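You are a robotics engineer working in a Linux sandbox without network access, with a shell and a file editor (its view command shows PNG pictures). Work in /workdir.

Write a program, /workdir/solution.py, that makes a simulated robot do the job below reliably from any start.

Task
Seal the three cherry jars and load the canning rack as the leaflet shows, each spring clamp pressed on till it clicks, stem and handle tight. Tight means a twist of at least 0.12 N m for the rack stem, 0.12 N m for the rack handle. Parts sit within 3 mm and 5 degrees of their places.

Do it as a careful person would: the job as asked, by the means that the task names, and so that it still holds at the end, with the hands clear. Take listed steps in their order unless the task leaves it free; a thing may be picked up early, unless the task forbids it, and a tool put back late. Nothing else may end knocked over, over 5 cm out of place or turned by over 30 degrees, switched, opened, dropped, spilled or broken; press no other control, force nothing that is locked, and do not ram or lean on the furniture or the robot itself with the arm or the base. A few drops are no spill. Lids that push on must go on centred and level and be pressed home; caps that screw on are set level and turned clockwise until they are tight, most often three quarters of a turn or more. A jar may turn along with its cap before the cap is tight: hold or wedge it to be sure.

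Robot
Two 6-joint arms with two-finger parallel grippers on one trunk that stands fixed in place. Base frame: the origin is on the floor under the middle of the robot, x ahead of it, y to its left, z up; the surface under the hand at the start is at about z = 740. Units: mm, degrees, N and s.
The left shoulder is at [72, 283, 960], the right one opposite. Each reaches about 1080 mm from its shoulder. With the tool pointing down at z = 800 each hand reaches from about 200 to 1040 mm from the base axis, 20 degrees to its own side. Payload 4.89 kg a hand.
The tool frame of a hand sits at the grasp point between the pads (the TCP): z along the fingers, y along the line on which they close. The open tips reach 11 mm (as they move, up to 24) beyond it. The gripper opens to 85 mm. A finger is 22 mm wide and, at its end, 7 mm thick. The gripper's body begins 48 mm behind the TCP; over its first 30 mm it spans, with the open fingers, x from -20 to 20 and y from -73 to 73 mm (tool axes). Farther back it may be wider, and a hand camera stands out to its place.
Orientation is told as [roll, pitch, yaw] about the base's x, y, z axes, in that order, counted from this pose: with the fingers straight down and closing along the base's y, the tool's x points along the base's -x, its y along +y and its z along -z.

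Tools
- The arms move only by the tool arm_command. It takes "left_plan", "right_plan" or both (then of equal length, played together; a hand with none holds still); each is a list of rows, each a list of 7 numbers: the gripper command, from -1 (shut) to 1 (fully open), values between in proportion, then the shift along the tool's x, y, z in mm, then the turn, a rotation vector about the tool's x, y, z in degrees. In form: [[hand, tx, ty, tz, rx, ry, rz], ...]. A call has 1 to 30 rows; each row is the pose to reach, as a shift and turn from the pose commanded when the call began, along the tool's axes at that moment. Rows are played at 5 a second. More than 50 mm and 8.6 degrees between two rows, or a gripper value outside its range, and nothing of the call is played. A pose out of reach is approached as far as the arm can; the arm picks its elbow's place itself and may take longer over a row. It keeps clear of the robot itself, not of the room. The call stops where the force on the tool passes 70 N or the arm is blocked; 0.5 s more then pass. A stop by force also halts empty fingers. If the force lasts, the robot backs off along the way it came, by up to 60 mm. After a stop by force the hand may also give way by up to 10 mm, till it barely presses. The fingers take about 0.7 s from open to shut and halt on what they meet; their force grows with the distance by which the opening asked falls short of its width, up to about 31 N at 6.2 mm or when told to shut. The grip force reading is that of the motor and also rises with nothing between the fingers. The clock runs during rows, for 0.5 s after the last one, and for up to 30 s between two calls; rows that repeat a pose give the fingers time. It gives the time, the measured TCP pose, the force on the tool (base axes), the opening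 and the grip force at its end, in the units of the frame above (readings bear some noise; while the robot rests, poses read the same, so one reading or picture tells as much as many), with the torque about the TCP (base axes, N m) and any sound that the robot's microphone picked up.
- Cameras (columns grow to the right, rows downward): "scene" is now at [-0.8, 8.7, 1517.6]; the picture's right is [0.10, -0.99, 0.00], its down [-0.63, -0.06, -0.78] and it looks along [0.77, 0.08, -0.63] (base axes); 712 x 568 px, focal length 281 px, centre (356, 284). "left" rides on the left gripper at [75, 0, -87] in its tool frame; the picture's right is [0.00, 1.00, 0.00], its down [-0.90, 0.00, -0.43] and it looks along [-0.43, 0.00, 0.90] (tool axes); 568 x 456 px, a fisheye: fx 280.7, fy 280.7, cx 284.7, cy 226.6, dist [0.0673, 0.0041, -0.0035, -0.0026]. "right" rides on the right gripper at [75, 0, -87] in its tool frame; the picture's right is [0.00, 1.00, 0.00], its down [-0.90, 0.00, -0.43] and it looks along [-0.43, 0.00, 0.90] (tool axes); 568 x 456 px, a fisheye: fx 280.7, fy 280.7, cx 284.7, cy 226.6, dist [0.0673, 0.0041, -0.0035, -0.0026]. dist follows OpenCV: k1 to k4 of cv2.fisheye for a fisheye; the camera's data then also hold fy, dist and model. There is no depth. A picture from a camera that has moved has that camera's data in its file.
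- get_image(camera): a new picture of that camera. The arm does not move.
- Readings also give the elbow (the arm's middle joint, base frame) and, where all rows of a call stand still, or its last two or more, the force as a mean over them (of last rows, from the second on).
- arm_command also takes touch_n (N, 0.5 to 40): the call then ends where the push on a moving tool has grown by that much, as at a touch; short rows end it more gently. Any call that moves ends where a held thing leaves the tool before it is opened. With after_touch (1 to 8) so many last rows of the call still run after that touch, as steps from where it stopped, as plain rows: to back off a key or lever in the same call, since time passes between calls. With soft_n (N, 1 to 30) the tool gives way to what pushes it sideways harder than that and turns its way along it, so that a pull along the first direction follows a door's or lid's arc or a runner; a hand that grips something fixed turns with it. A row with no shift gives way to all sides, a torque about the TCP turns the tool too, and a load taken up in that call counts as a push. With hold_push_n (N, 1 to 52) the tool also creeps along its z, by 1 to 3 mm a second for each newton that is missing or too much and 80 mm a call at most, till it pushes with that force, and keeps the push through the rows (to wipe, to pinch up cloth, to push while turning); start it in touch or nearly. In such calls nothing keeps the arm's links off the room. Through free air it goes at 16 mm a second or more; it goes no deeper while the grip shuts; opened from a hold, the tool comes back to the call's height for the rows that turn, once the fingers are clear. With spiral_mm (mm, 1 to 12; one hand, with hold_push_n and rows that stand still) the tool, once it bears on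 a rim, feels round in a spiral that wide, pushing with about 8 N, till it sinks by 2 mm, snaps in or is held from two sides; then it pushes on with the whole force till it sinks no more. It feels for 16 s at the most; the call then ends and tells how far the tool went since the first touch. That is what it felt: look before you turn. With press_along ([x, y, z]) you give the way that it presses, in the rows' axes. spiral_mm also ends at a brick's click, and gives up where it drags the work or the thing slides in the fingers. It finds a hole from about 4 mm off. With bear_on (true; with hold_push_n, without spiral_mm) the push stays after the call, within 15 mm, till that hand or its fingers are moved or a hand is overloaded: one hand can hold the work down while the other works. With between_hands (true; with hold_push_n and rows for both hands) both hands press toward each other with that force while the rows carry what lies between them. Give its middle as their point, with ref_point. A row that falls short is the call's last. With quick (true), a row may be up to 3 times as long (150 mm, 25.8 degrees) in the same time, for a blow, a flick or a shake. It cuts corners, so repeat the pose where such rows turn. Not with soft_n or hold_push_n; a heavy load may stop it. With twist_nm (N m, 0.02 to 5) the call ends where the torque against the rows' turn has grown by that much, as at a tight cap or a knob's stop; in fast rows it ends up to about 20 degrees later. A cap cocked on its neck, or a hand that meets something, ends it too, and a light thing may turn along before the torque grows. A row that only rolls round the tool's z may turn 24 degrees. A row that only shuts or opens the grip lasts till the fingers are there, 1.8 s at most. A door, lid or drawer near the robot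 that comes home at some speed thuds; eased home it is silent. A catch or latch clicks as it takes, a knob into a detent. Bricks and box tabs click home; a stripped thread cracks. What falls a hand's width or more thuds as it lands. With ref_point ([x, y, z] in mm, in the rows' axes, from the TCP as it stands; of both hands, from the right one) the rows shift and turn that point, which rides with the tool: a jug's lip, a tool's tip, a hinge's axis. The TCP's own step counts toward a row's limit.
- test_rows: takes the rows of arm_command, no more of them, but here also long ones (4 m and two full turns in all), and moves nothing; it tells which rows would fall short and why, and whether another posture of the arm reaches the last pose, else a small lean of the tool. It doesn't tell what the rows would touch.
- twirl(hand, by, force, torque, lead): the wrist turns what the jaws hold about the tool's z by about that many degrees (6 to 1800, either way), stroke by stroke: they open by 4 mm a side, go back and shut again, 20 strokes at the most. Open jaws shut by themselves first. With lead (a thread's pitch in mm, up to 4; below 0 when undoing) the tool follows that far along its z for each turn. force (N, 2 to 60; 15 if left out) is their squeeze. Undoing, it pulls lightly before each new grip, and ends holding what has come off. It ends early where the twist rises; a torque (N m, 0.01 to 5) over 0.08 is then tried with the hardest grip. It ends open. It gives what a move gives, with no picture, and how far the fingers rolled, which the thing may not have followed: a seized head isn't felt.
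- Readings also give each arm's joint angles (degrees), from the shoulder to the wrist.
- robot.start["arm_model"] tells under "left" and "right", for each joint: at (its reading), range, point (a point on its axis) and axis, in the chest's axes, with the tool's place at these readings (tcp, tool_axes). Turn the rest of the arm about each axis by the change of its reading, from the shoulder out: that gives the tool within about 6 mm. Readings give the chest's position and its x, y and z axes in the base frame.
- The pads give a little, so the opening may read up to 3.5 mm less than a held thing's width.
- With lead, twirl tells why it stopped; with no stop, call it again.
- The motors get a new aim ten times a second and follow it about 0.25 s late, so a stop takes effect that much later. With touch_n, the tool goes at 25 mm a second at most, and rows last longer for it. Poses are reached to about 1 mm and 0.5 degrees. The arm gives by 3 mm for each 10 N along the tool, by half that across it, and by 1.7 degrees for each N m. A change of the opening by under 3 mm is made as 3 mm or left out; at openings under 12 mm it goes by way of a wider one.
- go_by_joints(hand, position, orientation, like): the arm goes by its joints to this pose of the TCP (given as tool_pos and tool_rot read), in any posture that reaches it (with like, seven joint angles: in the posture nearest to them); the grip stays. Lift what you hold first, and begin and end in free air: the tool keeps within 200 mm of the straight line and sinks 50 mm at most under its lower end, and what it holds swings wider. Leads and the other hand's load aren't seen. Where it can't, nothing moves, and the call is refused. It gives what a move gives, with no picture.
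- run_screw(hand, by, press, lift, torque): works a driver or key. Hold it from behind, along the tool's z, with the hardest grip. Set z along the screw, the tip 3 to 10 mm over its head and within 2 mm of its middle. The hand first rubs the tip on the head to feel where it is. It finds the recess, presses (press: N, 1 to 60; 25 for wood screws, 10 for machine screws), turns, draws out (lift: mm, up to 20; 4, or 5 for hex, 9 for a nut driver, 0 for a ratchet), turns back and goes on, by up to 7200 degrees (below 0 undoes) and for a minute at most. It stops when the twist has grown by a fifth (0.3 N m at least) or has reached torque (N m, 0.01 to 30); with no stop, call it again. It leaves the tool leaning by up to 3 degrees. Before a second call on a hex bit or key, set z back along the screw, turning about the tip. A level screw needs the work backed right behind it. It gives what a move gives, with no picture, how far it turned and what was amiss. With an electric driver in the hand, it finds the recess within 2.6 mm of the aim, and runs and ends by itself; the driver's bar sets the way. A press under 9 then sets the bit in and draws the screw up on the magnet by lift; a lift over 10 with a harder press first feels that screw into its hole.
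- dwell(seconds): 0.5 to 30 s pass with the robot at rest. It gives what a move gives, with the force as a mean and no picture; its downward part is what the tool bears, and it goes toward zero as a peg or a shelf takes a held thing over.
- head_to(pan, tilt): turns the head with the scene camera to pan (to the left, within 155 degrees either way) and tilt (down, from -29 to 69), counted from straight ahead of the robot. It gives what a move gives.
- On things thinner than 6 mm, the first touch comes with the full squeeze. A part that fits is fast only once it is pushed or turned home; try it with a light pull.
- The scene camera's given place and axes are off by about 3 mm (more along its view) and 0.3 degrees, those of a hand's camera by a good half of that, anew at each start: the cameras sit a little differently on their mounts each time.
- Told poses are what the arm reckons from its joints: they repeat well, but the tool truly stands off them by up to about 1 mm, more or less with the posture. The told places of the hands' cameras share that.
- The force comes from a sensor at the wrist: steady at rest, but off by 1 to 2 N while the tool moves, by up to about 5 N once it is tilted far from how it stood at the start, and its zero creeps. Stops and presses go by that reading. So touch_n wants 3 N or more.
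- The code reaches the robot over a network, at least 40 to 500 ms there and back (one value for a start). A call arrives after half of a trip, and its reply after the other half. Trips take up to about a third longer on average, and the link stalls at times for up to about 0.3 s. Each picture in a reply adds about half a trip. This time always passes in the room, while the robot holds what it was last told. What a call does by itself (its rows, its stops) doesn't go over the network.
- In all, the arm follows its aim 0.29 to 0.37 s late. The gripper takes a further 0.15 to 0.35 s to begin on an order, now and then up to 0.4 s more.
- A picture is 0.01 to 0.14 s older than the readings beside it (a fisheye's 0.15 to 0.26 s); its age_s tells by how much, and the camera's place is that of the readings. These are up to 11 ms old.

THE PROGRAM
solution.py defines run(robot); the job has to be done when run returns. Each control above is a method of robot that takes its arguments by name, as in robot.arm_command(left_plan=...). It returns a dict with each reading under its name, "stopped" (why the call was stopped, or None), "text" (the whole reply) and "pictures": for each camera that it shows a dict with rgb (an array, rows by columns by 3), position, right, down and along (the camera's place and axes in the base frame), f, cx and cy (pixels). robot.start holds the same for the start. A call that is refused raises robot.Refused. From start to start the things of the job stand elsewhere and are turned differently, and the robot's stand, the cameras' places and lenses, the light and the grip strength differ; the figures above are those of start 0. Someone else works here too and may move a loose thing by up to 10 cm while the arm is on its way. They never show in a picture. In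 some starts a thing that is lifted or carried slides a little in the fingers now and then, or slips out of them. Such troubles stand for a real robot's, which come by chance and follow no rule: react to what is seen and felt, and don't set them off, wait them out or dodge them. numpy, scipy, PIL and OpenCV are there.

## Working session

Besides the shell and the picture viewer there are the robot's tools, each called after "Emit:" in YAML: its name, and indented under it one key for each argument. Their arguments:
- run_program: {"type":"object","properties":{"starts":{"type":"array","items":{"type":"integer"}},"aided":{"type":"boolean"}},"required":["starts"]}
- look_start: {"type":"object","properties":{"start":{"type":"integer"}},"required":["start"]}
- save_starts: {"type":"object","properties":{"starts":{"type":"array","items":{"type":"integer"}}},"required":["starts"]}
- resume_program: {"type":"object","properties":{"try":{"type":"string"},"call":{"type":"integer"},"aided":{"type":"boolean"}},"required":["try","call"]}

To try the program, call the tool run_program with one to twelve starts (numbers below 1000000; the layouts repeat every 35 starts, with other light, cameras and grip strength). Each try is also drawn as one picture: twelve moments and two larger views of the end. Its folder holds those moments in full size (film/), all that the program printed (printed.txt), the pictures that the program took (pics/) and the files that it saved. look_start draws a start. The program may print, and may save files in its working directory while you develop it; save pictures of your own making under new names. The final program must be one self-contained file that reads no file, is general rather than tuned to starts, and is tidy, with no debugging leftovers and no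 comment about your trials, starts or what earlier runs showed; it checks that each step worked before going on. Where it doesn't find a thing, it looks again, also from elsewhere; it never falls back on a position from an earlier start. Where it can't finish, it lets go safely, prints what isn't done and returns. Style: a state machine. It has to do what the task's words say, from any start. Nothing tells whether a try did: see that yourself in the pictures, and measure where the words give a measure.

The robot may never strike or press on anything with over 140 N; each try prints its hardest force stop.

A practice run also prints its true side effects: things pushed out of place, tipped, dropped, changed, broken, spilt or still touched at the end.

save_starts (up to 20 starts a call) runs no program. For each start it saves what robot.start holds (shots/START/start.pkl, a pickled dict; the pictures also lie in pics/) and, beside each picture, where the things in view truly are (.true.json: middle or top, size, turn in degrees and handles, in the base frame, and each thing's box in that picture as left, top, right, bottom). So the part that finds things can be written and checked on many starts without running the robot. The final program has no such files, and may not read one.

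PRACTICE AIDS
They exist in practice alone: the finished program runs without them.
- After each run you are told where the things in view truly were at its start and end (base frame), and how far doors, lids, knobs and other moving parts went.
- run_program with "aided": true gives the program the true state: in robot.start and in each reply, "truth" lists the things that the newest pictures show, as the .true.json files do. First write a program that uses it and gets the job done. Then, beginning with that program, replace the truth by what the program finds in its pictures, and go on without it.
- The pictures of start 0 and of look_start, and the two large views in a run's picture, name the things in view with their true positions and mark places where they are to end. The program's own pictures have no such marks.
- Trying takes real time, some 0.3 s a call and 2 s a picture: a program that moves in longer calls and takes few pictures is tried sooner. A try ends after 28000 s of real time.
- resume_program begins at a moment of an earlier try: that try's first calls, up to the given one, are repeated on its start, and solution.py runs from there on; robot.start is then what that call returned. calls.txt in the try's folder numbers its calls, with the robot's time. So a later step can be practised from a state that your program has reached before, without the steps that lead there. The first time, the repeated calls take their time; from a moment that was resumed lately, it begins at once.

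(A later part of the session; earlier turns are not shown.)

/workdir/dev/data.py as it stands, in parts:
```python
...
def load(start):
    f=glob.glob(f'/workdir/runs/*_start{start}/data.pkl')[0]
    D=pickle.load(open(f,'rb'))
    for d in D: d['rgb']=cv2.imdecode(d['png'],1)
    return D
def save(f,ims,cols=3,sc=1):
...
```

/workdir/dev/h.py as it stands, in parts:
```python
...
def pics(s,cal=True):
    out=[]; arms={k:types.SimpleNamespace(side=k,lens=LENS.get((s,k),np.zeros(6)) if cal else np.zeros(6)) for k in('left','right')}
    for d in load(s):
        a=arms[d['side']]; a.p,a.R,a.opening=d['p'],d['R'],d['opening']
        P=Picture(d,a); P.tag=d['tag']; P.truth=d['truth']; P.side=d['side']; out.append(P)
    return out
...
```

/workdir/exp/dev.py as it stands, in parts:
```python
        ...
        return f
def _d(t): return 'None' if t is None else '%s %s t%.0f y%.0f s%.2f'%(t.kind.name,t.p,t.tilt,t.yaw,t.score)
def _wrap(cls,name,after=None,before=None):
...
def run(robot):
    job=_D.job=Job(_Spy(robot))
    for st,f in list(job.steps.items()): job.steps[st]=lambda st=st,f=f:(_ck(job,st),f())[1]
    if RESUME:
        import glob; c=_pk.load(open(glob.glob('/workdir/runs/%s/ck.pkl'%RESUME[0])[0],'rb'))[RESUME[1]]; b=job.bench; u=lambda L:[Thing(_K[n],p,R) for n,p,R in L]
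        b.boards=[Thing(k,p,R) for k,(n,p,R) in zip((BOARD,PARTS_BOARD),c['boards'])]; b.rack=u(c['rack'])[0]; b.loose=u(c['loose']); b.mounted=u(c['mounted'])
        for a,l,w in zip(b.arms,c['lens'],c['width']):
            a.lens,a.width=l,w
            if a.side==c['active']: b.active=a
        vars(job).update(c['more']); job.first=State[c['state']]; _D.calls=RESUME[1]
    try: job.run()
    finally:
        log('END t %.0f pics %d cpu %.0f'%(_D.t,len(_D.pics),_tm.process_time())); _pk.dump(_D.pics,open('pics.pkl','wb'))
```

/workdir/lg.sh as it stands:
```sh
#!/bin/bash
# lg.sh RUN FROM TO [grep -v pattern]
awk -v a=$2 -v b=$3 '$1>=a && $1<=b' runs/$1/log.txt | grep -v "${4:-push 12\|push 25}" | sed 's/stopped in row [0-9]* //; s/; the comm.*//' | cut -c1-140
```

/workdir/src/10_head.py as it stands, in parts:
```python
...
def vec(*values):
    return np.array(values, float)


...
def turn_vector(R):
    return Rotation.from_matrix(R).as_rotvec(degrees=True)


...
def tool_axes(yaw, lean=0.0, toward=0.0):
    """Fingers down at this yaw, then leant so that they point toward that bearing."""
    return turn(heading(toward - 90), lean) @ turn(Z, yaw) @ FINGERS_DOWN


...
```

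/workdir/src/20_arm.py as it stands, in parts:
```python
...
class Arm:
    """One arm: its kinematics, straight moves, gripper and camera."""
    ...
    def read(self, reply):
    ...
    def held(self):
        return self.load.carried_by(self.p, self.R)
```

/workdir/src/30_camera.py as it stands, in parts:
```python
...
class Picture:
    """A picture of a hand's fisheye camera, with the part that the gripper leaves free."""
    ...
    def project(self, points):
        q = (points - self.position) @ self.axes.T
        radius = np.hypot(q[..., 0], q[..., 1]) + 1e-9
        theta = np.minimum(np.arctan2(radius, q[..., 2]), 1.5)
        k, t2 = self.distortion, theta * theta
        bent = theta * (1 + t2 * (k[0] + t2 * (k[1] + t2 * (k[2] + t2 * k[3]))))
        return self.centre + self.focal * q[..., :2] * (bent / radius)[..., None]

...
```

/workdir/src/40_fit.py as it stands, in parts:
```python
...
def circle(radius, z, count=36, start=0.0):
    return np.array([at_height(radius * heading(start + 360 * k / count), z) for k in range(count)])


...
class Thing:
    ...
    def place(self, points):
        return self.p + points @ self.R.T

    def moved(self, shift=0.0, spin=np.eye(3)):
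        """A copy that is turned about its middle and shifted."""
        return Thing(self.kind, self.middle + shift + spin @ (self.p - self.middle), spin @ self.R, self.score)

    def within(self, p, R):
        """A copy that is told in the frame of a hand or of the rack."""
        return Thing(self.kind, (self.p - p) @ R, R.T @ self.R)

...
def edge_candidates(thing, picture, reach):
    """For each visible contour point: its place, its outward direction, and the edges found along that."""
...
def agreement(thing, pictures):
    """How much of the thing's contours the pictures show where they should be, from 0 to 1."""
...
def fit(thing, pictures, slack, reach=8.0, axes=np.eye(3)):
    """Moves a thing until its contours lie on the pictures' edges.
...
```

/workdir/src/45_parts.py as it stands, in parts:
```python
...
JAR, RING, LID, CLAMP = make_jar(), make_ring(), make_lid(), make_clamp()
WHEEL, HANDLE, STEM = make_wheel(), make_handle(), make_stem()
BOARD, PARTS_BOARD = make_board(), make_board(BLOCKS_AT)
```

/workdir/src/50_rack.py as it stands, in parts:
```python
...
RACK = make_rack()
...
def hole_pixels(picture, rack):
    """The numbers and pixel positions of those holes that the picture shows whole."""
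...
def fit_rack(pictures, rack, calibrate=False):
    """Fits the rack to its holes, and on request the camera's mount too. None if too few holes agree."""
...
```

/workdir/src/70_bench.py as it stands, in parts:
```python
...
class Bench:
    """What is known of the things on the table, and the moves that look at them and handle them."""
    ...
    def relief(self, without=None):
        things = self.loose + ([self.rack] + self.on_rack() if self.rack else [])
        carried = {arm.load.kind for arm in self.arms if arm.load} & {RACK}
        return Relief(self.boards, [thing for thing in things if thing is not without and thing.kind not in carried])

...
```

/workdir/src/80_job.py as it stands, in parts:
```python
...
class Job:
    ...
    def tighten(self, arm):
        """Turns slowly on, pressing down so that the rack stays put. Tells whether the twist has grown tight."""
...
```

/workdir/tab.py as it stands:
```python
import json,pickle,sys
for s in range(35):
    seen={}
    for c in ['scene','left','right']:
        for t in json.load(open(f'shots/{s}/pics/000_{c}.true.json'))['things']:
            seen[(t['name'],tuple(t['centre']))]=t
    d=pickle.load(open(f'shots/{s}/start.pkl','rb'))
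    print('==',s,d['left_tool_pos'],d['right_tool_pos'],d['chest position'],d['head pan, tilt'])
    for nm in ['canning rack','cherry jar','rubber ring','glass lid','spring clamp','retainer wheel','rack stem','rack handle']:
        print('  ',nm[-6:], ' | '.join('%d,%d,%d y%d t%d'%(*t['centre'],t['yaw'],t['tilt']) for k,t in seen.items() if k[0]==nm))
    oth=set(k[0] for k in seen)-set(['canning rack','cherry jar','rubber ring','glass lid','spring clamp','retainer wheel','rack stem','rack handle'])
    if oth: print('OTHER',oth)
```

View /workdir/runs/023_start1/film.png

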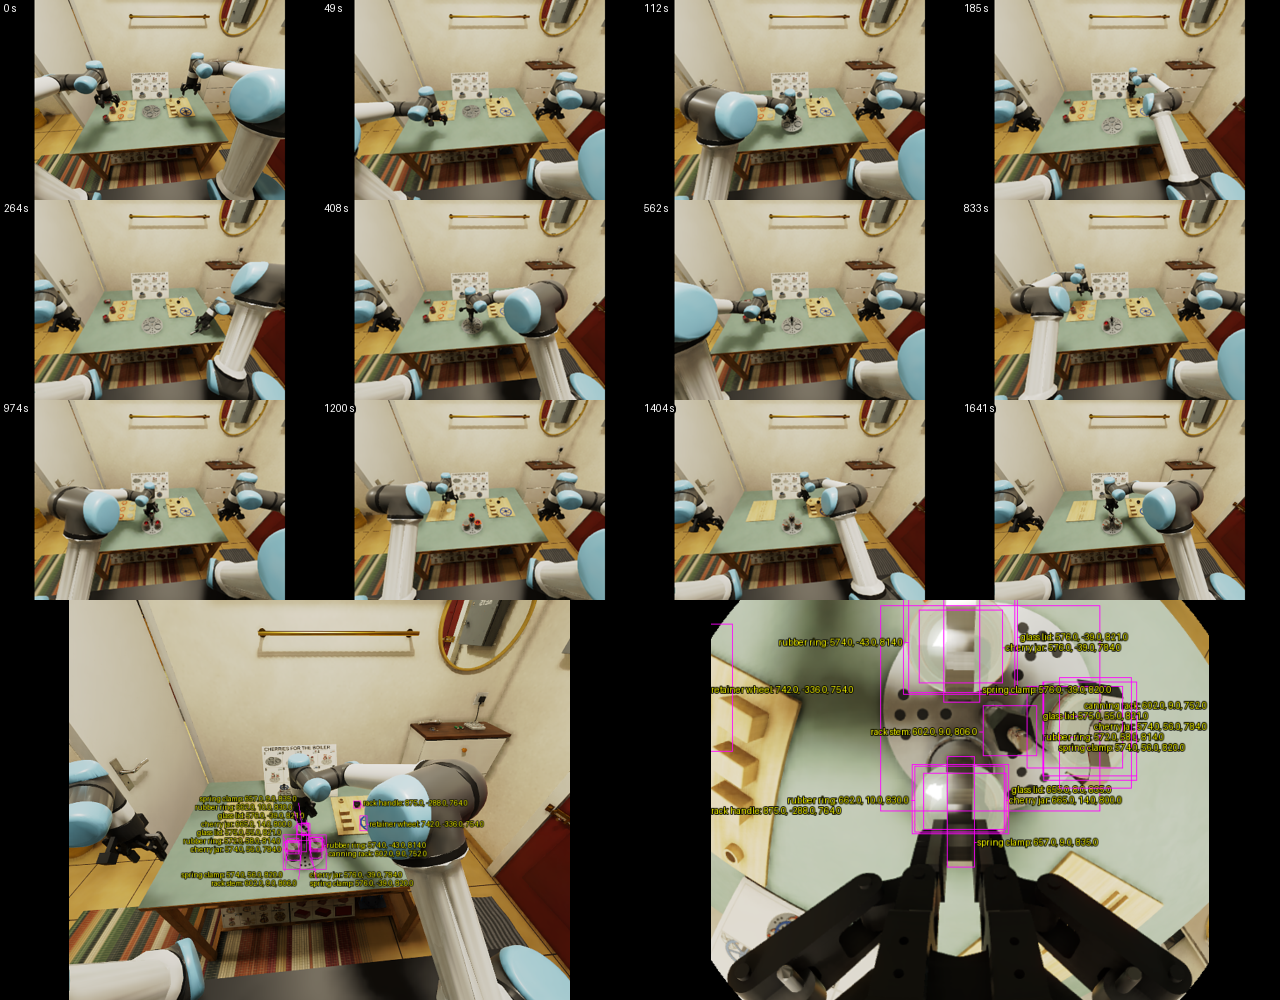

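```bash
cd /workdir && ./lg.sh 023_start1 40 350 " seen \|stock\|lens" | cut -c1-150 | awk 'NR<=75'; echo; ./lg.sh 023_start6 0 130 " seen \|stock\|lens" | cut -c1-150
```

```text
  44 == RACK t 0
  49 GRASP rack hold 0 lean 0 cost 8 roll -20
  53  grasped op 7.2 err [0.4 0.7 0.2]
  54   STOP (left hand): the held thing left the tool
  54 RECOVER <run_path>.Failed: the rack slipped out of the fingers
  56 == RACK t 96
  61 GRASP rack hold 0 lean 0 cost 8 roll -20
  65  grasped op 7.2 err [-0.5  0.8  0. ]
  70   touch [604.2   9.4 747.3] short 8.3 F [ 0.3 -0.9 -5.1]
  70  release rack [604.2   9.4 747.3] t0 y120 s0.00 lean 0 F [ 0.3 -0.9 -5.1]
  73 == RACK t 120
  75 == CAMERAS t 0
 100 == STEM t 0
 106 GRASP stem hold 0 lean 0 cost 8 roll -115
 120  grasped op 20.0 err [-0.6  0.  -0. ]
 125  inhand d [ 3.5 -0.1  2. ] r [ 0.  -0.1 -0. ] s 0.12<-0.07 rack [605.5   9.1] jar 
 125 INSERT #40 stem [605.5   9.1 757.5] t0 y1 s0.00
 127   touch [605.6   8.  777.4] short 10.4 F [0.7 1.4 0.3]
 127 RECOVER <run_path>.Failed: the stem met something over its place
 131   touch [ 569.3 -285.1  758.7] short 12.3 F [ 0.3  0.3 -1.2]
 131  release stem [ 569.3 -285.1  758.7] t0 y-20 s0.00 lean 0 F [ 0.3  0.3 -1.2]
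 132   HEARD : thud
 134 == STEM t 213
 162 GRASP stem hold 0 lean 35 cost 90 roll 36
 166  grasped op 23.2 err [-0.6 -0.  -0.2]
 172  inhand d [ 3.4  0.1 -2.3] r [0.1 5.8 0.1] s 0.56<-0.34 rack [605.5   9.2] jar 
 172 INSERT #54 stem [605.5   9.2 757.5] t0 y81 s0.00
 182   touch [604.8   9.8 758. ] short 4.5 F [-2.6 -1.  -0.7]
 182  release stem [604.8   9.8 758. ] t0 y81 s0.00 lean 56 F [-2.6 -1.  -0.7]
 189  confirm #56 stem [604.2  12.7 757.4] t3 y77 s0.43 d [-1.3  3.6 -0.1] dyaw -4
 201   push 12 rows 22 [605.1   9.7 834. ] roll 160 F [-2.7 -2.7 12.3] M [-9. 20.  3.] op 22.8 
 207   push 12 rows 22 [604.9   9.6 833.3] roll 160 F [-2.  -2.2 11.8] M [-1. 17.  3.] op 22.8 
 212   push 12 rows 22 [604.8   9.3 832.4] roll 160 F [-1.5 -3.  10.5] M [-2. 26.  3.] op 22.8 
 217   push 12 rows 22 [605.    9.5 831.2] roll 160 F [-2.7 -2.  12.3] M [-10.  16.   4.] op 22.8 
 222   STOP (right hand): the torque grew by the amount asked
 222   push 12 rows 22 [604.7   9.4 830.5] roll 119 F [ 0.7 -0.1  0.8] M [  4.  14. -19.] op 22.8 
 223   push 25 rows 5 [604.7   9.5 830.5] roll 119 F [-4.9 -3.6 23.7] M [-14.  29.  13.] op 22.8 
 224   push 25 rows 5 [604.7   9.5 830.3] roll 120 F [-6.2 -4.2 25.1] M [-5. 18. 12.] op 22.8 
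 225   push 25 rows 5 [604.8   9.5 830. ] roll 121 F [-6.  -4.3 25.4] M [-9. 16. 11.] op 22.8 
 226   push 25 rows 5 [604.6   9.9 829.6] roll 122 F [-5.4 -4.  23.6] M [-7. 22. 10.] op 22.8 
 227   push 25 rows 5 [604.6  10.  829.4] roll 123 F [-5.3 -4.2 25.9] M [-7. 29.  8.] op 22.8 
 228   push 25 rows 5 [604.7  10.  829.2] roll 123 F [-5.6 -4.2 23.3] M [-6. 13.  6.] op 22.8 
 229   push 25 rows 5 [604.8   9.9 829.1] roll 124 F [-5.9 -3.8 25.2] M [-15.  20.   6.] op 22.8 
 230   push 25 rows 5 [604.8   9.9 828.9] roll 125 F [-5.6 -3.7 25. ] M [-11.  20.   5.] op 22.8 
 231   push 25 rows 5 [604.8   9.9 828.7] roll 126 F [-5.7 -4.3 24.9] M [-4. 22.  3.] op 22.8 
 232   push 25 rows 5 [604.7   9.9 828.3] roll 127 F [-4.2 -0.9 23.4] M [-5. 23.  2.] op 22.8 
 233   push 25 rows 5 [604.7  10.  828.1] roll 127 F [-5.5 -4.1 24.7] M [ 2. 31. -3.] op 22.4 
 234   push 25 rows 5 [604.7  10.  827.9] roll 128 F [-4.1 -1.1 25.4] M [-3. 34.  1.] op 22.4 
 243   STOP (right hand): the torque grew by the amount asked
 243   push 12 rows 22 [604.4   9.4 830.4] roll -119 F [-0.1 -1.  -0.9] M [  5.  -1. -18.] op 22.8 
 244   push 25 rows 5 [604.4   9.5 830.3] roll -119 F [-5.9 -4.4 24.4] M [-13.  24.  11.] op 22.8 
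 245   push 25 rows 5 [604.4   9.5 830. ] roll -118 F [-5.7 -4.7 25.5] M [-11.  23.  11.] op 22.8 
 246   push 25 rows 5 [604.6   9.6 829.6] roll -117 F [-5.7 -3.8 25.1] M [-22.  17.  11.] op 22.8 
 247   push 25 rows 5 [604.6   9.6 829.4] roll -116 F [-6.  -4.2 25. ] M [-18.  21.   7.] op 22.8 
 248   push 25 rows 5 [604.6   9.6 829.2] roll -116 F [-5.8 -4.3 25. ] M [-12.  22.   7.] op 22.8 
 249   push 25 rows 5 [604.5   9.2 829. ] roll -115 F [-5.2 -3.5 23.7] M [-23.  21.  10.] op 22.8 
 250   push 25 rows 5 [604.5   9.3 828.8] roll -114 F [-5.5 -3.7 25.2] M [-21.  30.   4.] op 22.8 
 251   push 25 rows 5 [604.6   9.2 828.5] roll -113 F [-6.1 -4.4 25.4] M [-9. 26. -4.] op 22.8 
 252   push 25 rows 5 [604.7   9.5 828.2] roll -113 F [-5.5 -4.7 25.1] M [-9. 27.  1.] op 22.4 
 253   push 25 rows 5 [604.7   9.5 827.9] roll -111 F [-3.1 -4.2 25.7] M [-12.  24.  -6.] op 22.4 
 254   push 25 rows 5 [604.7   9.5 827.8] roll -111 F [-4.9 -3.6 24.1] M [-18.  24.  -4.] op 22.4 
 255   push 25 rows 5 [604.6   9.5 827.6] roll -110 F [-3.1 -3.7 24.8] M [-15.  19.  -2.] op 22.4 
 261   STOP (right hand): the torque grew by the amount asked
 261   push 12 rows 22 [604.7   9.3 829.4] roll -117 F [ 1.8 -0.7 -0.4] M [ -1.   6. -18.] op 22.8 
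 262   push 25 rows 5 [604.8   9.3 829.3] roll -116 F [-4.2 -4.9 23.3] M [-6. 33.  3.] op 22.8 
 263   push 25 rows 5 [604.7   9.2 829. ] roll -115 F [-5.5 -4.6 25.5] M [-17.  22.   3.] op 22.8 
 264   push 25 rows 5 [604.9   9.2 828.8] roll -114 F [-4.5 -5.5 24.9] M [-3. 28.  2.] op 22.8 
 265   push 25 rows 5 [604.8   9.2 828.7] roll -114 F [-2.1 -5.3 25.1] M [-4. 29.  1.] op 22.4 
 266   push 25 rows 5 [605.    9.3 828.3] roll -113 F [-3.3 -5.7 25. ] M [ 0. 10. -1.] op 22.4 
 267   push 25 rows 5 [604.9   9.3 828.1] roll -112 F [-2.9 -4.8 24.4] M [-14.  10.  -2.] op 22.4 
 268   push 25 rows 5 [605.    9.3 827.9] roll -111 F [-2.6 -5.5 24.6] M [-2. 17. -3.] op 22.4 
 269   push 25 rows 5 [604.8   9.3 827.7] roll -110 F [-2.8 -3.9 24.3] M [-20.  16.  -4.] op 22.4 
 270   push 25 rows 5 [604.9   9.3 827.6] roll -110 F [-3.  -4.5 25.2] M [-16.  10.  -6.] op 22.4 
 271   push 25 rows 5 [604.9   9.3 827.3] roll -109 F [-2.5 -5.3 24.8] M [-3. 16. -7.] op 22.0 
 272   push 25 rows 5 [604.9   9.3 827.1] roll -108 F [-5.6 -4.6 25.6] M [-17.  15. -10.] op 22.0 

   0 == SURVEY t 0
  44 == RACK t 0
  49 GRASP rack hold 0 lean 0 cost 8 roll -33
  53  grasped op 7.5 err [ 0.2  0.8 -0.4]
  54   STOP (left hand): the held thing left the tool
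  54 RECOVER <run_path>.Failed: the rack slipped out of the fingers
  56 == RACK t 96
  61 GRASP rack hold 0 lean 0 cost 8 roll -33
  75  grasped op 7.5 err [-0.8  0.1 -0.5]
  80   touch [603.6  55.4 747.1] short 8.1 F [ 0.7  0.  -5.2]
  80  release rack [603.6  55.4 747.1] t0 y120 s0.00 lean 0 F [ 0.7  0.  -5.2]
  83 == RACK t 129
  85 == CAMERAS t 0
 114 == STEM t 0
 120 GRASP stem hold 0 lean 6 cost 11 roll -110
 124  grasped op 20.1 err [0.1 0.  0.2]
 130  inhand d [-0.4  0.7  0.9] r [-0.9 -0.  -0.1] s 0.55<-0.42 rack [605.3  55.7] jar 
 130 INSERT #40 stem [605.3  55.7 757.5] t0 y4 s0.00
```

```bash
cd /workdir && ./lg.sh 023_start19 560 2000 "push 12\|push 25" | cut -c1-150 | tail -32; ./lg.sh 023_start6 640 2000 "push 12\|push 25" | cut -c1-150 | tail -22
```

```text
 621  seen #111 NOT clamp [ 559.5 -254.1  746.5] t90 y150 s0.00
 644 stock wh69 ha72 cl56 cl53
 648  seen #122 clamp [ 585.6 -229.5  747. ] t90 y-120 s0.50
 651  seen #123 clamp [ 585.6 -229.4  747. ] t90 y-120 s0.55
 651 GRASP clamp hold 1 lean 45 cost 36 roll 42
 655  grasped op 61.5 err [-0.6  0.1  0.4]
 660   touch [ 570.  -236.3  740. ] short 8.5 F [-1.8 -0.5  0.8]
 660  release clamp [ 570.  -236.3  740. ] t0 y-150 s0.00 lean 45 F [-1.8 -0.5  0.8]
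 666  seen #124 clamp [ 570.7 -237.6  740. ] t0 y-150 s0.63
 669  seen #125 clamp [ 570.8 -237.6  740. ] t0 y-150 s0.69
 669 GRASP clamp hold 0 lean 0 cost 8 roll -25
 677  grasped op 13.9 err [ 0.1 -0.   0.3]
 683  inhand d [-1.5 -0.1 -0.7] r [-0.5 -2.8 -1.2] s 0.50<-0.28 rack [604.5  58.8] jar [-0.4 -0. ]
 683 INSERT #127 clamp [575.7  12.9 805.5] t0 y-152 s0.00
 690   touch [575.7  13.1 803.8] short 2.3 F [-0.2  0.   0.8]
 690  release clamp [575.7  13.1 803.8] t0 y-152 s0.00 lean 0 F [-0.2  0.   0.8]
 696  confirm #129 clamp [577.   12.5 803.4] t3 y-152 s0.74 d [ 1.3 -0.4 -2.1] dyaw 0
 700   touch [576.1  13.8 859.1] short 6.3 F [ 0.2 -0.4  0.2]
 701   HEARD : snap
 701   push 36 rows 12 [576.7  14.7 856.4] roll 1 F [-4.7 -3.5 35.1] M [17. -9. -4.] op 0.0 
 702 == CLAMPS t 1093
 707  seen #130 clamp [ 830.1 -174.3  755. ] t90 y-38 s0.59
 707 RECOVER <run_path>.Failed: there is no room to take the clamp
 709 == CLAMPS t 1103
 730 stock wh70 ha74 cl51
 733  seen #141 clamp [ 830.2 -173.8  755. ] t90 y-38 s0.57
 733 RECOVER <run_path>.Failed: there is no room to take the clamp
 735 == CLAMPS t 1139
 756 stock wh73 ha78 cl50
 760  seen #152 clamp [ 830.3 -173.9  755. ] t90 y-38 s0.57
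 760 RECOVER <run_path>.Failed: there is no room to take the clamp
 764 END t 1184 pics 153 cpu 124
 655  seen #128 wheel [ 765.9 -345.7  748. ] t0 y20 s0.67
 655 GRASP wheel hold 0 lean 12 cost 14 roll -32
 659  grasped op 24.1 err [ 0.3  0.  -0.5]
 662 RECOVER <run_path>.Failed: there is no room to fit the wheel
 667   touch [ 570.5 -234.4  739.9] short 8.5 F [-0.1  0.4  0.6]
 667  release wheel [ 570.5 -234.4  739.9] t0 y-9 s0.00 lean 12 F [-0.1  0.4  0.6]
 670 == WHEEL t 1063
 692 stock wh70 ha67
 696  seen #140 wheel [ 570.6 -234.   740. ] t0 y-9 s0.70
 699  seen #141 wheel [ 570.9 -234.1  740. ] t0 y-9 s0.70
 699 GRASP wheel hold 0 lean 12 cost 14 roll 6
 704 RECOVER <run_path>.Failed: the fingers did not close on the wheel
 706 == WHEEL t 1110
 727 stock wh70 ha74
 730  seen #152 wheel [ 574.6 -183.8  740. ] t0 y-8 s0.70
 733  seen #153 wheel [ 574.4 -184.   740. ] t0 y-8 s0.70
 733 GRASP wheel hold 0 lean 12 cost 14 roll 10
 737  grasped op 23.5 err [-0.3 -0.  -0.5]
 740 RECOVER <run_path>.Failed: there is no room to fit the wheel
 745   touch [ 569.8 -233.8  739.9] short 8.5 F [0.6 2.  0. ]
 745  release wheel [ 569.8 -233.8  739.9] t0 y-28 s0.00 lean 12 F [0.6 2.  0. ]
 750 END t 1176 pics 155 cpu 132
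```

```bash
cd /workdir
cat > dev/r.py <<'E'
import glob,types,time,pickle,os,sys
for f in sorted(glob.glob('/workdir/src/[1-7]*.py')): exec(compile(open(f).read(),f,'exec'))
from data import save
np.set_printoptions(precision=1,suppress=True,linewidth=200)
K={k.name:k for k in(JAR,RING,LID,CLAMP,WHEEL,HANDLE,STEM,RACK)}
def fake_arm(side,p=None,R=None,opening=85):
    a=Arm.__new__(Arm); a.side=side; a.sign=1 if side=='left' else -1; a.base=vec(60,420*a.sign,960); a.lens=np.zeros(6)
    a.load=a.hold=None; a.p=vec(700,-200,900) if p is None else p; a.R=tool_axes(0) if R is None else R; a.opening=a.width=opening; return a
class rp:
    def __init__(s,run): s.D=pickle.load(open(glob.glob('/workdir/runs/%s/pics.pkl'%run)[0],'rb'))
    def __len__(s): return len(s.D)
    def __getitem__(s,n):
        d=s.D[n]; a=fake_arm(d['side'],d['p'],d['R'],d['opening']); a.lens=d['lens']
        P=Picture(dict(d['data'],rgb=cv2.imdecode(d['png'],1)),a); P.truth=d['truth']; P.call=d['call']; P.n=n
        P.held=d['held'] and Thing(K[d['held'][0]],*d['held'][1:]); return P
def ck(run,call=None):
    C=pickle.load(open(glob.glob('/workdir/runs/%s/ck.pkl'%run)[0],'rb')); c=C[max(k for k in C if call is None or k<=call)]
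    u=lambda L:[Thing(K[n],p,R) for n,p,R,*_ in L]
    b=Bench.__new__(Bench); b.arms=b.left,b.right=fake_arm('left'),fake_arm('right')
    b.boards=[Thing(k,p,R) for k,(n,p,R,*_) in zip((BOARD,PARTS_BOARD),c['boards'])]; b.rack=c['rack'] and u(c['rack'])[0]; b.loose=u(c['loose']); b.mounted=u(c['mounted']); return b
def overlay(thing,p,half=50,size=200,draw=True,more=()):
    uv=p.project(thing.middle); h=half*p.focal[0]/np.linalg.norm(thing.middle-p.position); k=size/2/h
    im=cv2.warpAffine(p.rgb,np.array([[1/k,0,uv[0]-h],[0,1/k,uv[1]-h]]),(size,size),flags=cv2.INTER_CUBIC|cv2.WARP_INVERSE_MAP)
    for t in [thing,*more]:
      c=edge_candidates(t,p,3) if draw else None
      if c:
        g=(c[3]*np.exp(-.5*(c[2]/c[4])**2)).max(1)
        for q,v in zip((p.project(c[0])-uv+h)*k,g): cv2.circle(im,(int(round(q[0])),int(round(q[1]))),1 if size>260 else 0,(0,255,0) if v>.3 else (0,80,255),-1)
    cv2.putText(im,'#%d %.2f t%d'%(getattr(p,'n',0),thing.score,thing.tilt),(2,11),0,.4,(255,0,255),1)
    return im
def d_(t): return 'None' if t is None else '%s %s t%.0f y%.0f s%.2f'%(t.kind.name,t.p,t.tilt,t.yaw,t.score)
E
cat dev/data.py; cat > dev/t10.py <<'E'
from r import *
P=rp('023_start19'); b=ck('023_start19',735)
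c=[t for t in b.loose if t.kind is CLAMP][0]; print(d_(c), c.within(b.boards[1].p,b.boards[1].R).middle)
p=P[152]; print([ (t['name'],t['centre'],t['yaw'],t['tilt']) for t in p.truth if t['name'] in('spring clamp','rack parts board')], d_(b.boards[1]))
r=b.relief(without=c); H=r.heights; m=c.middle
i,j=(m[:2]-r.LOW).astype(int); crop=H[i-70:i+70,j-70:j+70]
im=np.dstack([np.clip((crop-740)*6,0,255).astype(np.uint8)]*3)
for q in c.place(CLAMP.skin): im[int(q[0]-r.LOW[0])-i+70,int(q[1]-r.LOW[1])-j+70]=(255,0,0)
im=cv2.resize(im[::-1,::-1],(420,420),interpolation=0)
save('v/a.png',np.hstack([overlay(c,p,70,420,more=[b.boards[1]]),im]))
E
cd dev && python3 t10.py; ls ../v | tail -3; ls
```

```text
import pickle,cv2,glob,numpy as np
def load(start):
    f=glob.glob(f'/workdir/runs/*_start{start}/data.pkl')[0]
    D=pickle.load(open(f,'rb'))
    for d in D: d['rgb']=cv2.imdecode(d['png'],1)
    return D
def save(f,ims,cols=3,sc=1):
    if not isinstance(ims,list): ims=[ims]
    ims=[cv2.resize(i,None,fx=sc,fy=sc,interpolation=cv2.INTER_AREA if sc<1 else cv2.INTER_CUBIC) if sc!=1 else i for i in ims]
    h=max(i.shape[0] for i in ims); w=max(i.shape[1] for i in ims); cols=min(cols,len(ims))
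    M=np.zeros(((len(ims)+cols-1)//cols*h,cols*w,3),np.uint8)
    for k,i in enumerate(ims):
        if i.ndim==2: i=np.dstack([i]*3)
        M[k//cols*h:k//cols*h+i.shape[0],k%cols*w:k%cols*w+i.shape[1]]=i
    cv2.imwrite(f,M[:,:,::-1])
clamp [ 830.2 -173.8  755. ] t90 y-38 s0.00 [-8.2 45.5 15.6]
[('spring clamp', [579.0, 108.0, 820.0], 27.0, 0), ('spring clamp', [819.0, -187.0, 755.0], -38.0, 90), ('spring clamp', [575.0, 13.0, 820.0], 28.0, 0)] board [ 825.  -235.9  739.5] t0 y-0 s0.00
jar.pkl
stem.pkl
wheel.pkl
base0.py
base1.py
base2.py
cam.py
crops.py
data.py
ed.py
h.py
lens.pkl
mont.py
r.py
scenes.pkl
t1.py
t10.py
t2.py
t3.py
t4.py
t5.py
t6.py
t7.py
t8.py
t9.py
t_rack.py
```

```bash
cd /workdir && sed -i "s#save('v/a.png'#save('/workdir/v/a.png'#" dev/t10.py && cd dev && python3 t10.py >/dev/null
```

```text
(no output)
```

View /workdir/v/a.png

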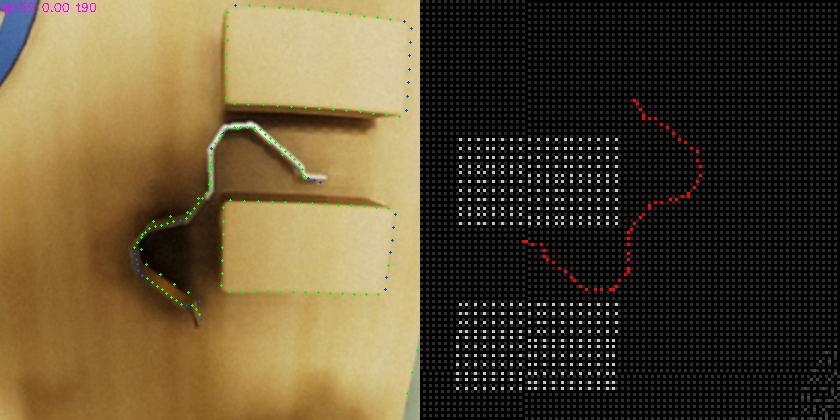

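```bash
cd /workdir && cat dev/t9.py; python3 - <<'E'
import pickle
S=pickle.load(open('dev/scenes.pkl','rb')); print(type(S),len(S)); k=list(S)[0] if isinstance(S,dict) else 0; print(k,str(S[k])[:600])
E
python3 tab.py | grep -A8 "^== 19" | cut -c1-200
```

```text
from t8 import *
SC=pickle.load(open('scenes.pkl','rb')); K={k.name:k for k in(JAR,RING,LID,CLAMP,WHEEL,HANDLE,STEM,RACK)}
ims=[]
for s in(35,42):
    P=pics(s); S=[p for p in P if p.tag=='survey' and p.side=='left']; T=truths(P,'glass lid')
    for n,p,R in SC[STARTS.index(s)]:
        if n=='lid' and min(apart(p,t['centre']) for t in T)>30:
            print(s,p,[(t['centre'],t['tilt']) for t in T]); ims+=[overlay(Thing(LID,p,R),v,50,250) for v in best_views(S,p,3)]
for s,name,h in((36,'stem',62),(39,'stem',62),(36,'handle',30),(54,'handle',30),(57,'handle',30)):
    P=pics(s); S=[p for p in P if p.tag=='survey' and p.side=='right']; sc=SC[STARTS.index(s)]
    B=[Thing(BOARD,*sc[0][1:]),Thing(PARTS_BOARD,*sc[1][1:])]
    th=[Thing(K[n],p,R) for n,p,R in sc if n==name][0]
    C=[p for p in P if p.tag!='survey' and p.tag[1]==NAMES[name]]
    V=C+best_views(S,th.middle,4); th=fit(settle(th,B),V,(4,4,.05,.1,.1,5),5)
    ims+=[overlay(th,v,h,250) for v in (V if name=='stem' else V[:4])]
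save('../v/a.png',ims,6)
<class 'list'> 14
0 [('board', array([875.25201063, 305.49594773, 739.89110752]), array([[ 0.99998977,  0.00406634,  0.00198256],
       [-0.00406917,  0.99999071,  0.00142436],
       [-0.00197675, -0.00143242,  0.99999702]])), ('board', array([ 867.17085553, -280.76798819,  739.72843878]), array([[ 0.99959544, -0.02830962,  0.00274235],
       [ 0.02830024,  0.99959369,  0.00339868],
       [-0.00283745, -0.0033197 ,  0.99999046]])), ('rack', array([864.,  12., 747.]), array([[-0.99756405,  0.06975647,  0.        ],
       [-0.06975647, -0.99756405,  0.        ],
       [ 0.        ,  0.        ,  1.        ]])
== 19 [515.6, 295.4, 1036.1] [542.2, -142.1, 1021.5] [0.1, 0.0, 959.9] [5.4, 43.9]
   g rack 806,57,752 y-94 t0
   ry jar 653,437,781 y-7 t11 | 831,460,785 y75 t0 | 949,446,785 y158 t0
   r ring 721,355,757 y180 t0 | 821,355,757 y180 t0 | 921,355,757 y180 t0
   ss lid 725,267,753 y-90 t0 | 822,245,753 y-173 t0 | 916,217,752 y-6 t13
    clamp 732,-98,753 y117 t91 | 819,-187,755 y-38 t90 | 826,-128,755 y164 t90
    wheel 731,-303,754 y-45 t0
   k stem 925,-160,802 y-90 t0
   handle 1052,-362,756 y-109 t180
```

```bash
cd /workdir/dev && cat > t11.py <<'E'
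from r import *
NAMES={'jar':'cherry jar','ring':'rubber ring','lid':'glass lid','clamp':'spring clamp','wheel':'retainer wheel','stem':'rack stem','handle':'rack handle'}
ims=[]
for run in('023_start1','023_start6','023_start19'):
    P=rp(run)
    for n in range(len(P)):
        if not P.D[n]['held']: continue
        p=P[n]; h=p.held; R=p.tool_R
        F=[fit(h.moved(-d*Z),[p],(3,.3,5,1,6,1),8,R) for d in(0,6,12,19,26)]
        b=max(F,key=score_of); f=F[0]
        T=min((t for t in p.truth if t['name']==NAMES[h.kind.name]),key=lambda t:np.linalg.norm(t['centre']-h.middle),default=None)
        s='%s #%3d %-5s nom %.2f | %.2f d%s r%4.1f'%(run[9:],n,h.kind.name,agreement(h,[p]),f.score,((f.middle-h.middle)@R)[::2],(turn_vector(f.R@h.R.T)@R)[1])
        if b.score>f.score+.02: s+=' | best %.2f d%s r%4.1f'%(b.score,((b.middle-h.middle)@R)[::2],(turn_vector(b.R@h.R.T)@R)[1])
        if T: s+=' | T %s t%d/%d'%(((T['centre']-h.middle)@R)[::2],T['tilt'],h.tilt)
        if run=='023_start1' or n%2 or 'best' in s: print(s)
E
python3 t11.py
```

```text
1 # 39 stem  nom 0.04 | 0.04 d[-1.6 -1.9] r-1.3 | best 0.49 d[ 4.3 26.7] r-3.9 | T [ 3.3 29.4] t4/0
1 # 40 stem  nom 0.06 | 0.12 d[2.5 3.8] r 0.2 | best 0.27 d[-0.5 28.3] r-8.9 | T [-1.1 29.9] t14/0
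1 # 53 stem  nom 0.41 | 0.54 d[-0.9  3.1] r 3.1 | T [3.1 2.9] t56/55
1 # 54 stem  nom 0.34 | 0.56 d[-0.4  3.5] r 3.8 | T [3.4 3.3] t1/0
1 # 69 jar   nom 0.33 | 0.47 d[-1.   7.3] r 1.9 | T [-0.2  4.1] t0/0
1 # 70 jar   nom 0.33 | 0.45 d[-0.8  7.3] r 2.2 | best 0.48 d[5.7 4.2] r11.0 | T [-0.5  4.2] t0/0
1 # 83 jar   nom 0.41 | 0.43 d[-1.4  1.2] r 2.0 | T [-1.3 -1.5] t0/0
1 # 84 jar   nom 0.35 | 0.42 d[-1.3  1.6] r 2.4 | T [-0.4 -1.4] t0/0
1 #101 jar   nom 0.43 | 0.44 d[-1.6  1.2] r 1.8 | T [-1.5 -2.1] t1/0
1 #102 jar   nom 0.41 | 0.43 d[-1.6  1.6] r 2.6 | T [-0.5 -2.3] t0/0
1 #109 jar   nom 0.35 | 0.39 d[-2.1  1.7] r 2.6 | T [-1.  -1.8] t1/0
1 #110 jar   nom 0.40 | 0.41 d[0.5 0.3] r 5.6 | T [ 0.  -1.5] t0/0
1 #115 ring  nom 0.32 | 0.34 d[0.2 0.5] r 0.7 | T [3.3 0.1] t0/0
1 #116 ring  nom 0.21 | 0.31 d[-0.4  0.3] r 5.5 | T [3.3 2.2] t3/0
1 #121 ring  nom 0.28 | 0.37 d[-0.1 -0.5] r 0.1 | T [ 3.  -0.3] t0/0
1 #122 ring  nom 0.23 | 0.40 d[0.1 1.6] r 4.0 | best 0.43 d[-1.3  3. ] r 3.5 | T [3.2 2.3] t4/0
1 #127 ring  nom 0.30 | 0.35 d[-0.  -0.2] r 0.4 | T [ 2.9 -0.2] t1/0
1 #128 ring  nom 0.07 | 0.32 d[0.  1.1] r 3.5 | T [ 3.7 -0.2] t0/0
1 #133 lid   nom 0.48 | 0.39 d[-1.3  0.6] r 1.0 | best 0.50 d[-1.5  4.7] r 1.8 | T [0.9 0.7] t0/0
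1 #134 lid   nom 0.41 | 0.68 d[0.8 0.3] r-0.6 | T [0.8 1.2] t0/0
1 #150 lid   nom 0.51 | 0.51 d[-0.6  0.8] r-1.5 | T [-0.5  0.7] t1/0
1 #151 lid   nom 0.58 | 0.64 d[ 0.4 -0.1] r-0.7 | T [-0.5  0.6] t0/0
1 #156 lid   nom 0.48 | 0.56 d[-0.8  3.6] r 3.8 | T [-0.6  0.9] t1/0
1 #157 lid   nom 0.59 | 0.64 d[-0.9  3.1] r 3.8 | T [-1.4  0.7] t0/0
1 #164 clamp nom 0.35 | 0.52 d[ 0.4 -1.7] r-1.8 | T [0.7 2.8] t1/0
1 #165 clamp nom 0.32 | 0.54 d[ 0.2 -2.1] r-1.6 | T [0.5 3.3] t1/0
1 #174 clamp nom 0.49 | 0.59 d[ 0.2 -2. ] r-1.7 | T [0.9 2.9] t0/0
1 #175 clamp nom 0.17 | 0.56 d[0.7 1.2] r-1.5 | T [0.6 6.8] t0/0
1 #184 clamp nom 0.49 | 0.60 d[ 0.1 -1.3] r-1.9 | T [0.6 3. ] t1/0
1 #185 clamp nom 0.25 | 0.59 d[0.5 1.7] r-1.9 | T [1.  7.1] t1/0
6 # 39 stem  nom 0.33 | 0.47 d[-0.4  0.9] r-0.2 | best 0.50 d[-1.8  3.3] r 1.6 | T [-1.3  3.9] t7/6
6 # 55 jar   nom 0.38 | 0.45 d[-1.4  0.9] r 1.5 | T [ 0.  -1.6] t0/0
6 # 61 jar   nom 0.47 | 0.46 d[-1.6  1.3] r 2.3 | best 0.48 d[-0.8  0.8] r 0.4 | T [ 0.  -1.4] t0/0
6 # 62 jar   nom 0.47 | 0.43 d[-1.6  1.8] r 2.8 | best 0.46 d[-0.8  1.2] r 0.9 | T [ 0.3 -1.9] t0/0
6 # 67 jar   nom 0.43 | 0.40 d[-1.5  1.5] r 2.6 | T [-0.3 -1.6] t6/5
6 # 73 ring  nom 0.38 | 0.38 d[-0.  0.] r 0.5 | T [ 3.6 -0. ] t0/0
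6 # 74 ring  nom 0.18 | 0.18 d[-0.9 -1.7] r 3.9 | best 0.31 d[-1.7  0.9] r-0.7 | T [ 3.4 -0.4] t0/0
6 # 79 ring  nom 0.36 | 0.36 d[-0.   0.1] r 0.6 | T [ 4.4 -0. ] t0/0
6 # 85 ring  nom 0.23 | 0.35 d[-0.2 -0.5] r 0.7 | T [ 4.1 -0.4] t0/0
6 # 91 lid   nom 0.56 | 0.62 d[-0.5  0.3] r-1.2 | T [-0.   0.8] t0/0
6 # 97 lid   nom 0.63 | 0.56 d[-2.   0.8] r 1.9 | best 0.63 d[-1.7  5. ] r 1.7 | T [-0.3  0.1] t0/0
6 #103 lid   nom 0.54 | 0.50 d[-2.7  1.7] r 0.9 | best 0.55 d[-4.2  6.3] r 4.1 | T [0.1 0.4] t0/0
6 #109 clamp nom 0.29 | 0.44 d[ 1.  -1.5] r-0.9 | T [-0.2  2.9] t7/6
6 #115 clamp nom 0.29 | 0.44 d[ 1.2 -3.7] r-2.2 | T [1.6 0.8] t0/0
6 #123 clamp nom 0.45 | 0.57 d[ 0.6 -1.9] r-1.3 | T [2.  3.3] t1/0
6 #129 wheel nom 0.60 | 0.74 d[0.2 0.8] r 0.6 | T [ 2.  -2.9] t12/11
19 # 37 stem  nom 0.21 | 0.66 d[0.1 2.6] r-0.4 | T [-2.7  6.5] t6/6
19 # 45 jar   nom 0.42 | 0.46 d[-1.6  2. ] r 2.9 | T [-0.6 -1.4] t1/0
19 # 51 jar   nom 0.50 | 0.50 d[-1.3  1. ] r 1.8 | T [-0.4 -1.6] t0/0
19 # 57 jar   nom 0.35 | 0.42 d[-2.   1.9] r 2.2 | T [-0.6 -1.6] t1/0
19 # 63 ring  nom 0.30 | 0.36 d[0.2 0.8] r 0.8 | T [3.9 0.1] t0/0
19 # 69 ring  nom 0.34 | 0.36 d[-0.  -0.3] r 0.3 | T [ 3.8 -0.4] t1/0
19 # 75 ring  nom 0.29 | 0.36 d[-0.1 -0.2] r 0.6 | T [ 2.8 -1.1] t12/11
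19 # 81 lid   nom 0.50 | 0.61 d[-0.5  1.5] r-0.0 | T [-0.2  1.5] t5/4
19 # 87 lid   nom 0.66 | 0.59 d[-1.5 -0.1] r 3.4 | best 0.65 d[-2.1  5.4] r 2.4 | T [0.1 0.4] t0/0
19 # 95 lid   nom 0.46 | 0.50 d[-2.8  2.7] r 8.7 | best 0.57 d[-4.6  6.2] r 4.9 | T [-0.1  0.9] t1/0
19 #105 clamp nom 0.33 | 0.45 d[ 0.3 -1.3] r-1.3 | T [0.3 3.2] t1/0
19 #127 clamp nom 0.29 | 0.51 d[-0.2 -1. ] r-2.5 | T [0.6 3.1] t2/0
```

```bash
cd /workdir/dev && cat > t12.py <<'E'
from r import *
ims=[]
for run in('023_start1','023_start6','023_start19'):
    P=rp(run); out=[]
    for n in range(len(P)):
        if not P.D[n]['held']: continue
        p=P[n]; b=ck(run,p.call); r=fit_rack([p],b.rack)
        out.append('%s%d'%(p.held.kind.name[:2],len(hole_pixels(p,r or b.rack)[0])))
    print(*out)
P=rp('023_start1'); Q=rp('023_start19')
save('/workdir/v/a.png',[cv2.resize(p.rgb[60:400,130:440],None,fx=1.0,fy=1.0) for p in(P[39],P[40],P[54],Q[37],Q[38],P[56])],3)
E
python3 t12.py
```

```text
st15 st15 st10 st9 ja15 ja5 ja15 ja5 ja15 ja5 ja11 ja10 ri15 ri6 ri15 ri6 ri15 ri6 li13 li5 li15 li5 li15 li12 cl15 cl7 cl14 cl7 cl14 cl13
st15 st11 ja9 ja2 ja14 ja5 ja14 ja9 ri15 ri5 ri15 ri4 ri15 ri4 li15 li12 li15 li5 li15 li9 cl15 cl7 cl15 cl8 cl14 cl14 wh13 wh7
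st15 st11 ja15 ja5 ja15 ja5 ja11 ja10 ri15 ri4 ri15 ri4 ri15 ri8 li14 li13 li15 li5 li15 li8 cl11 cl6 cl13 cl8
```

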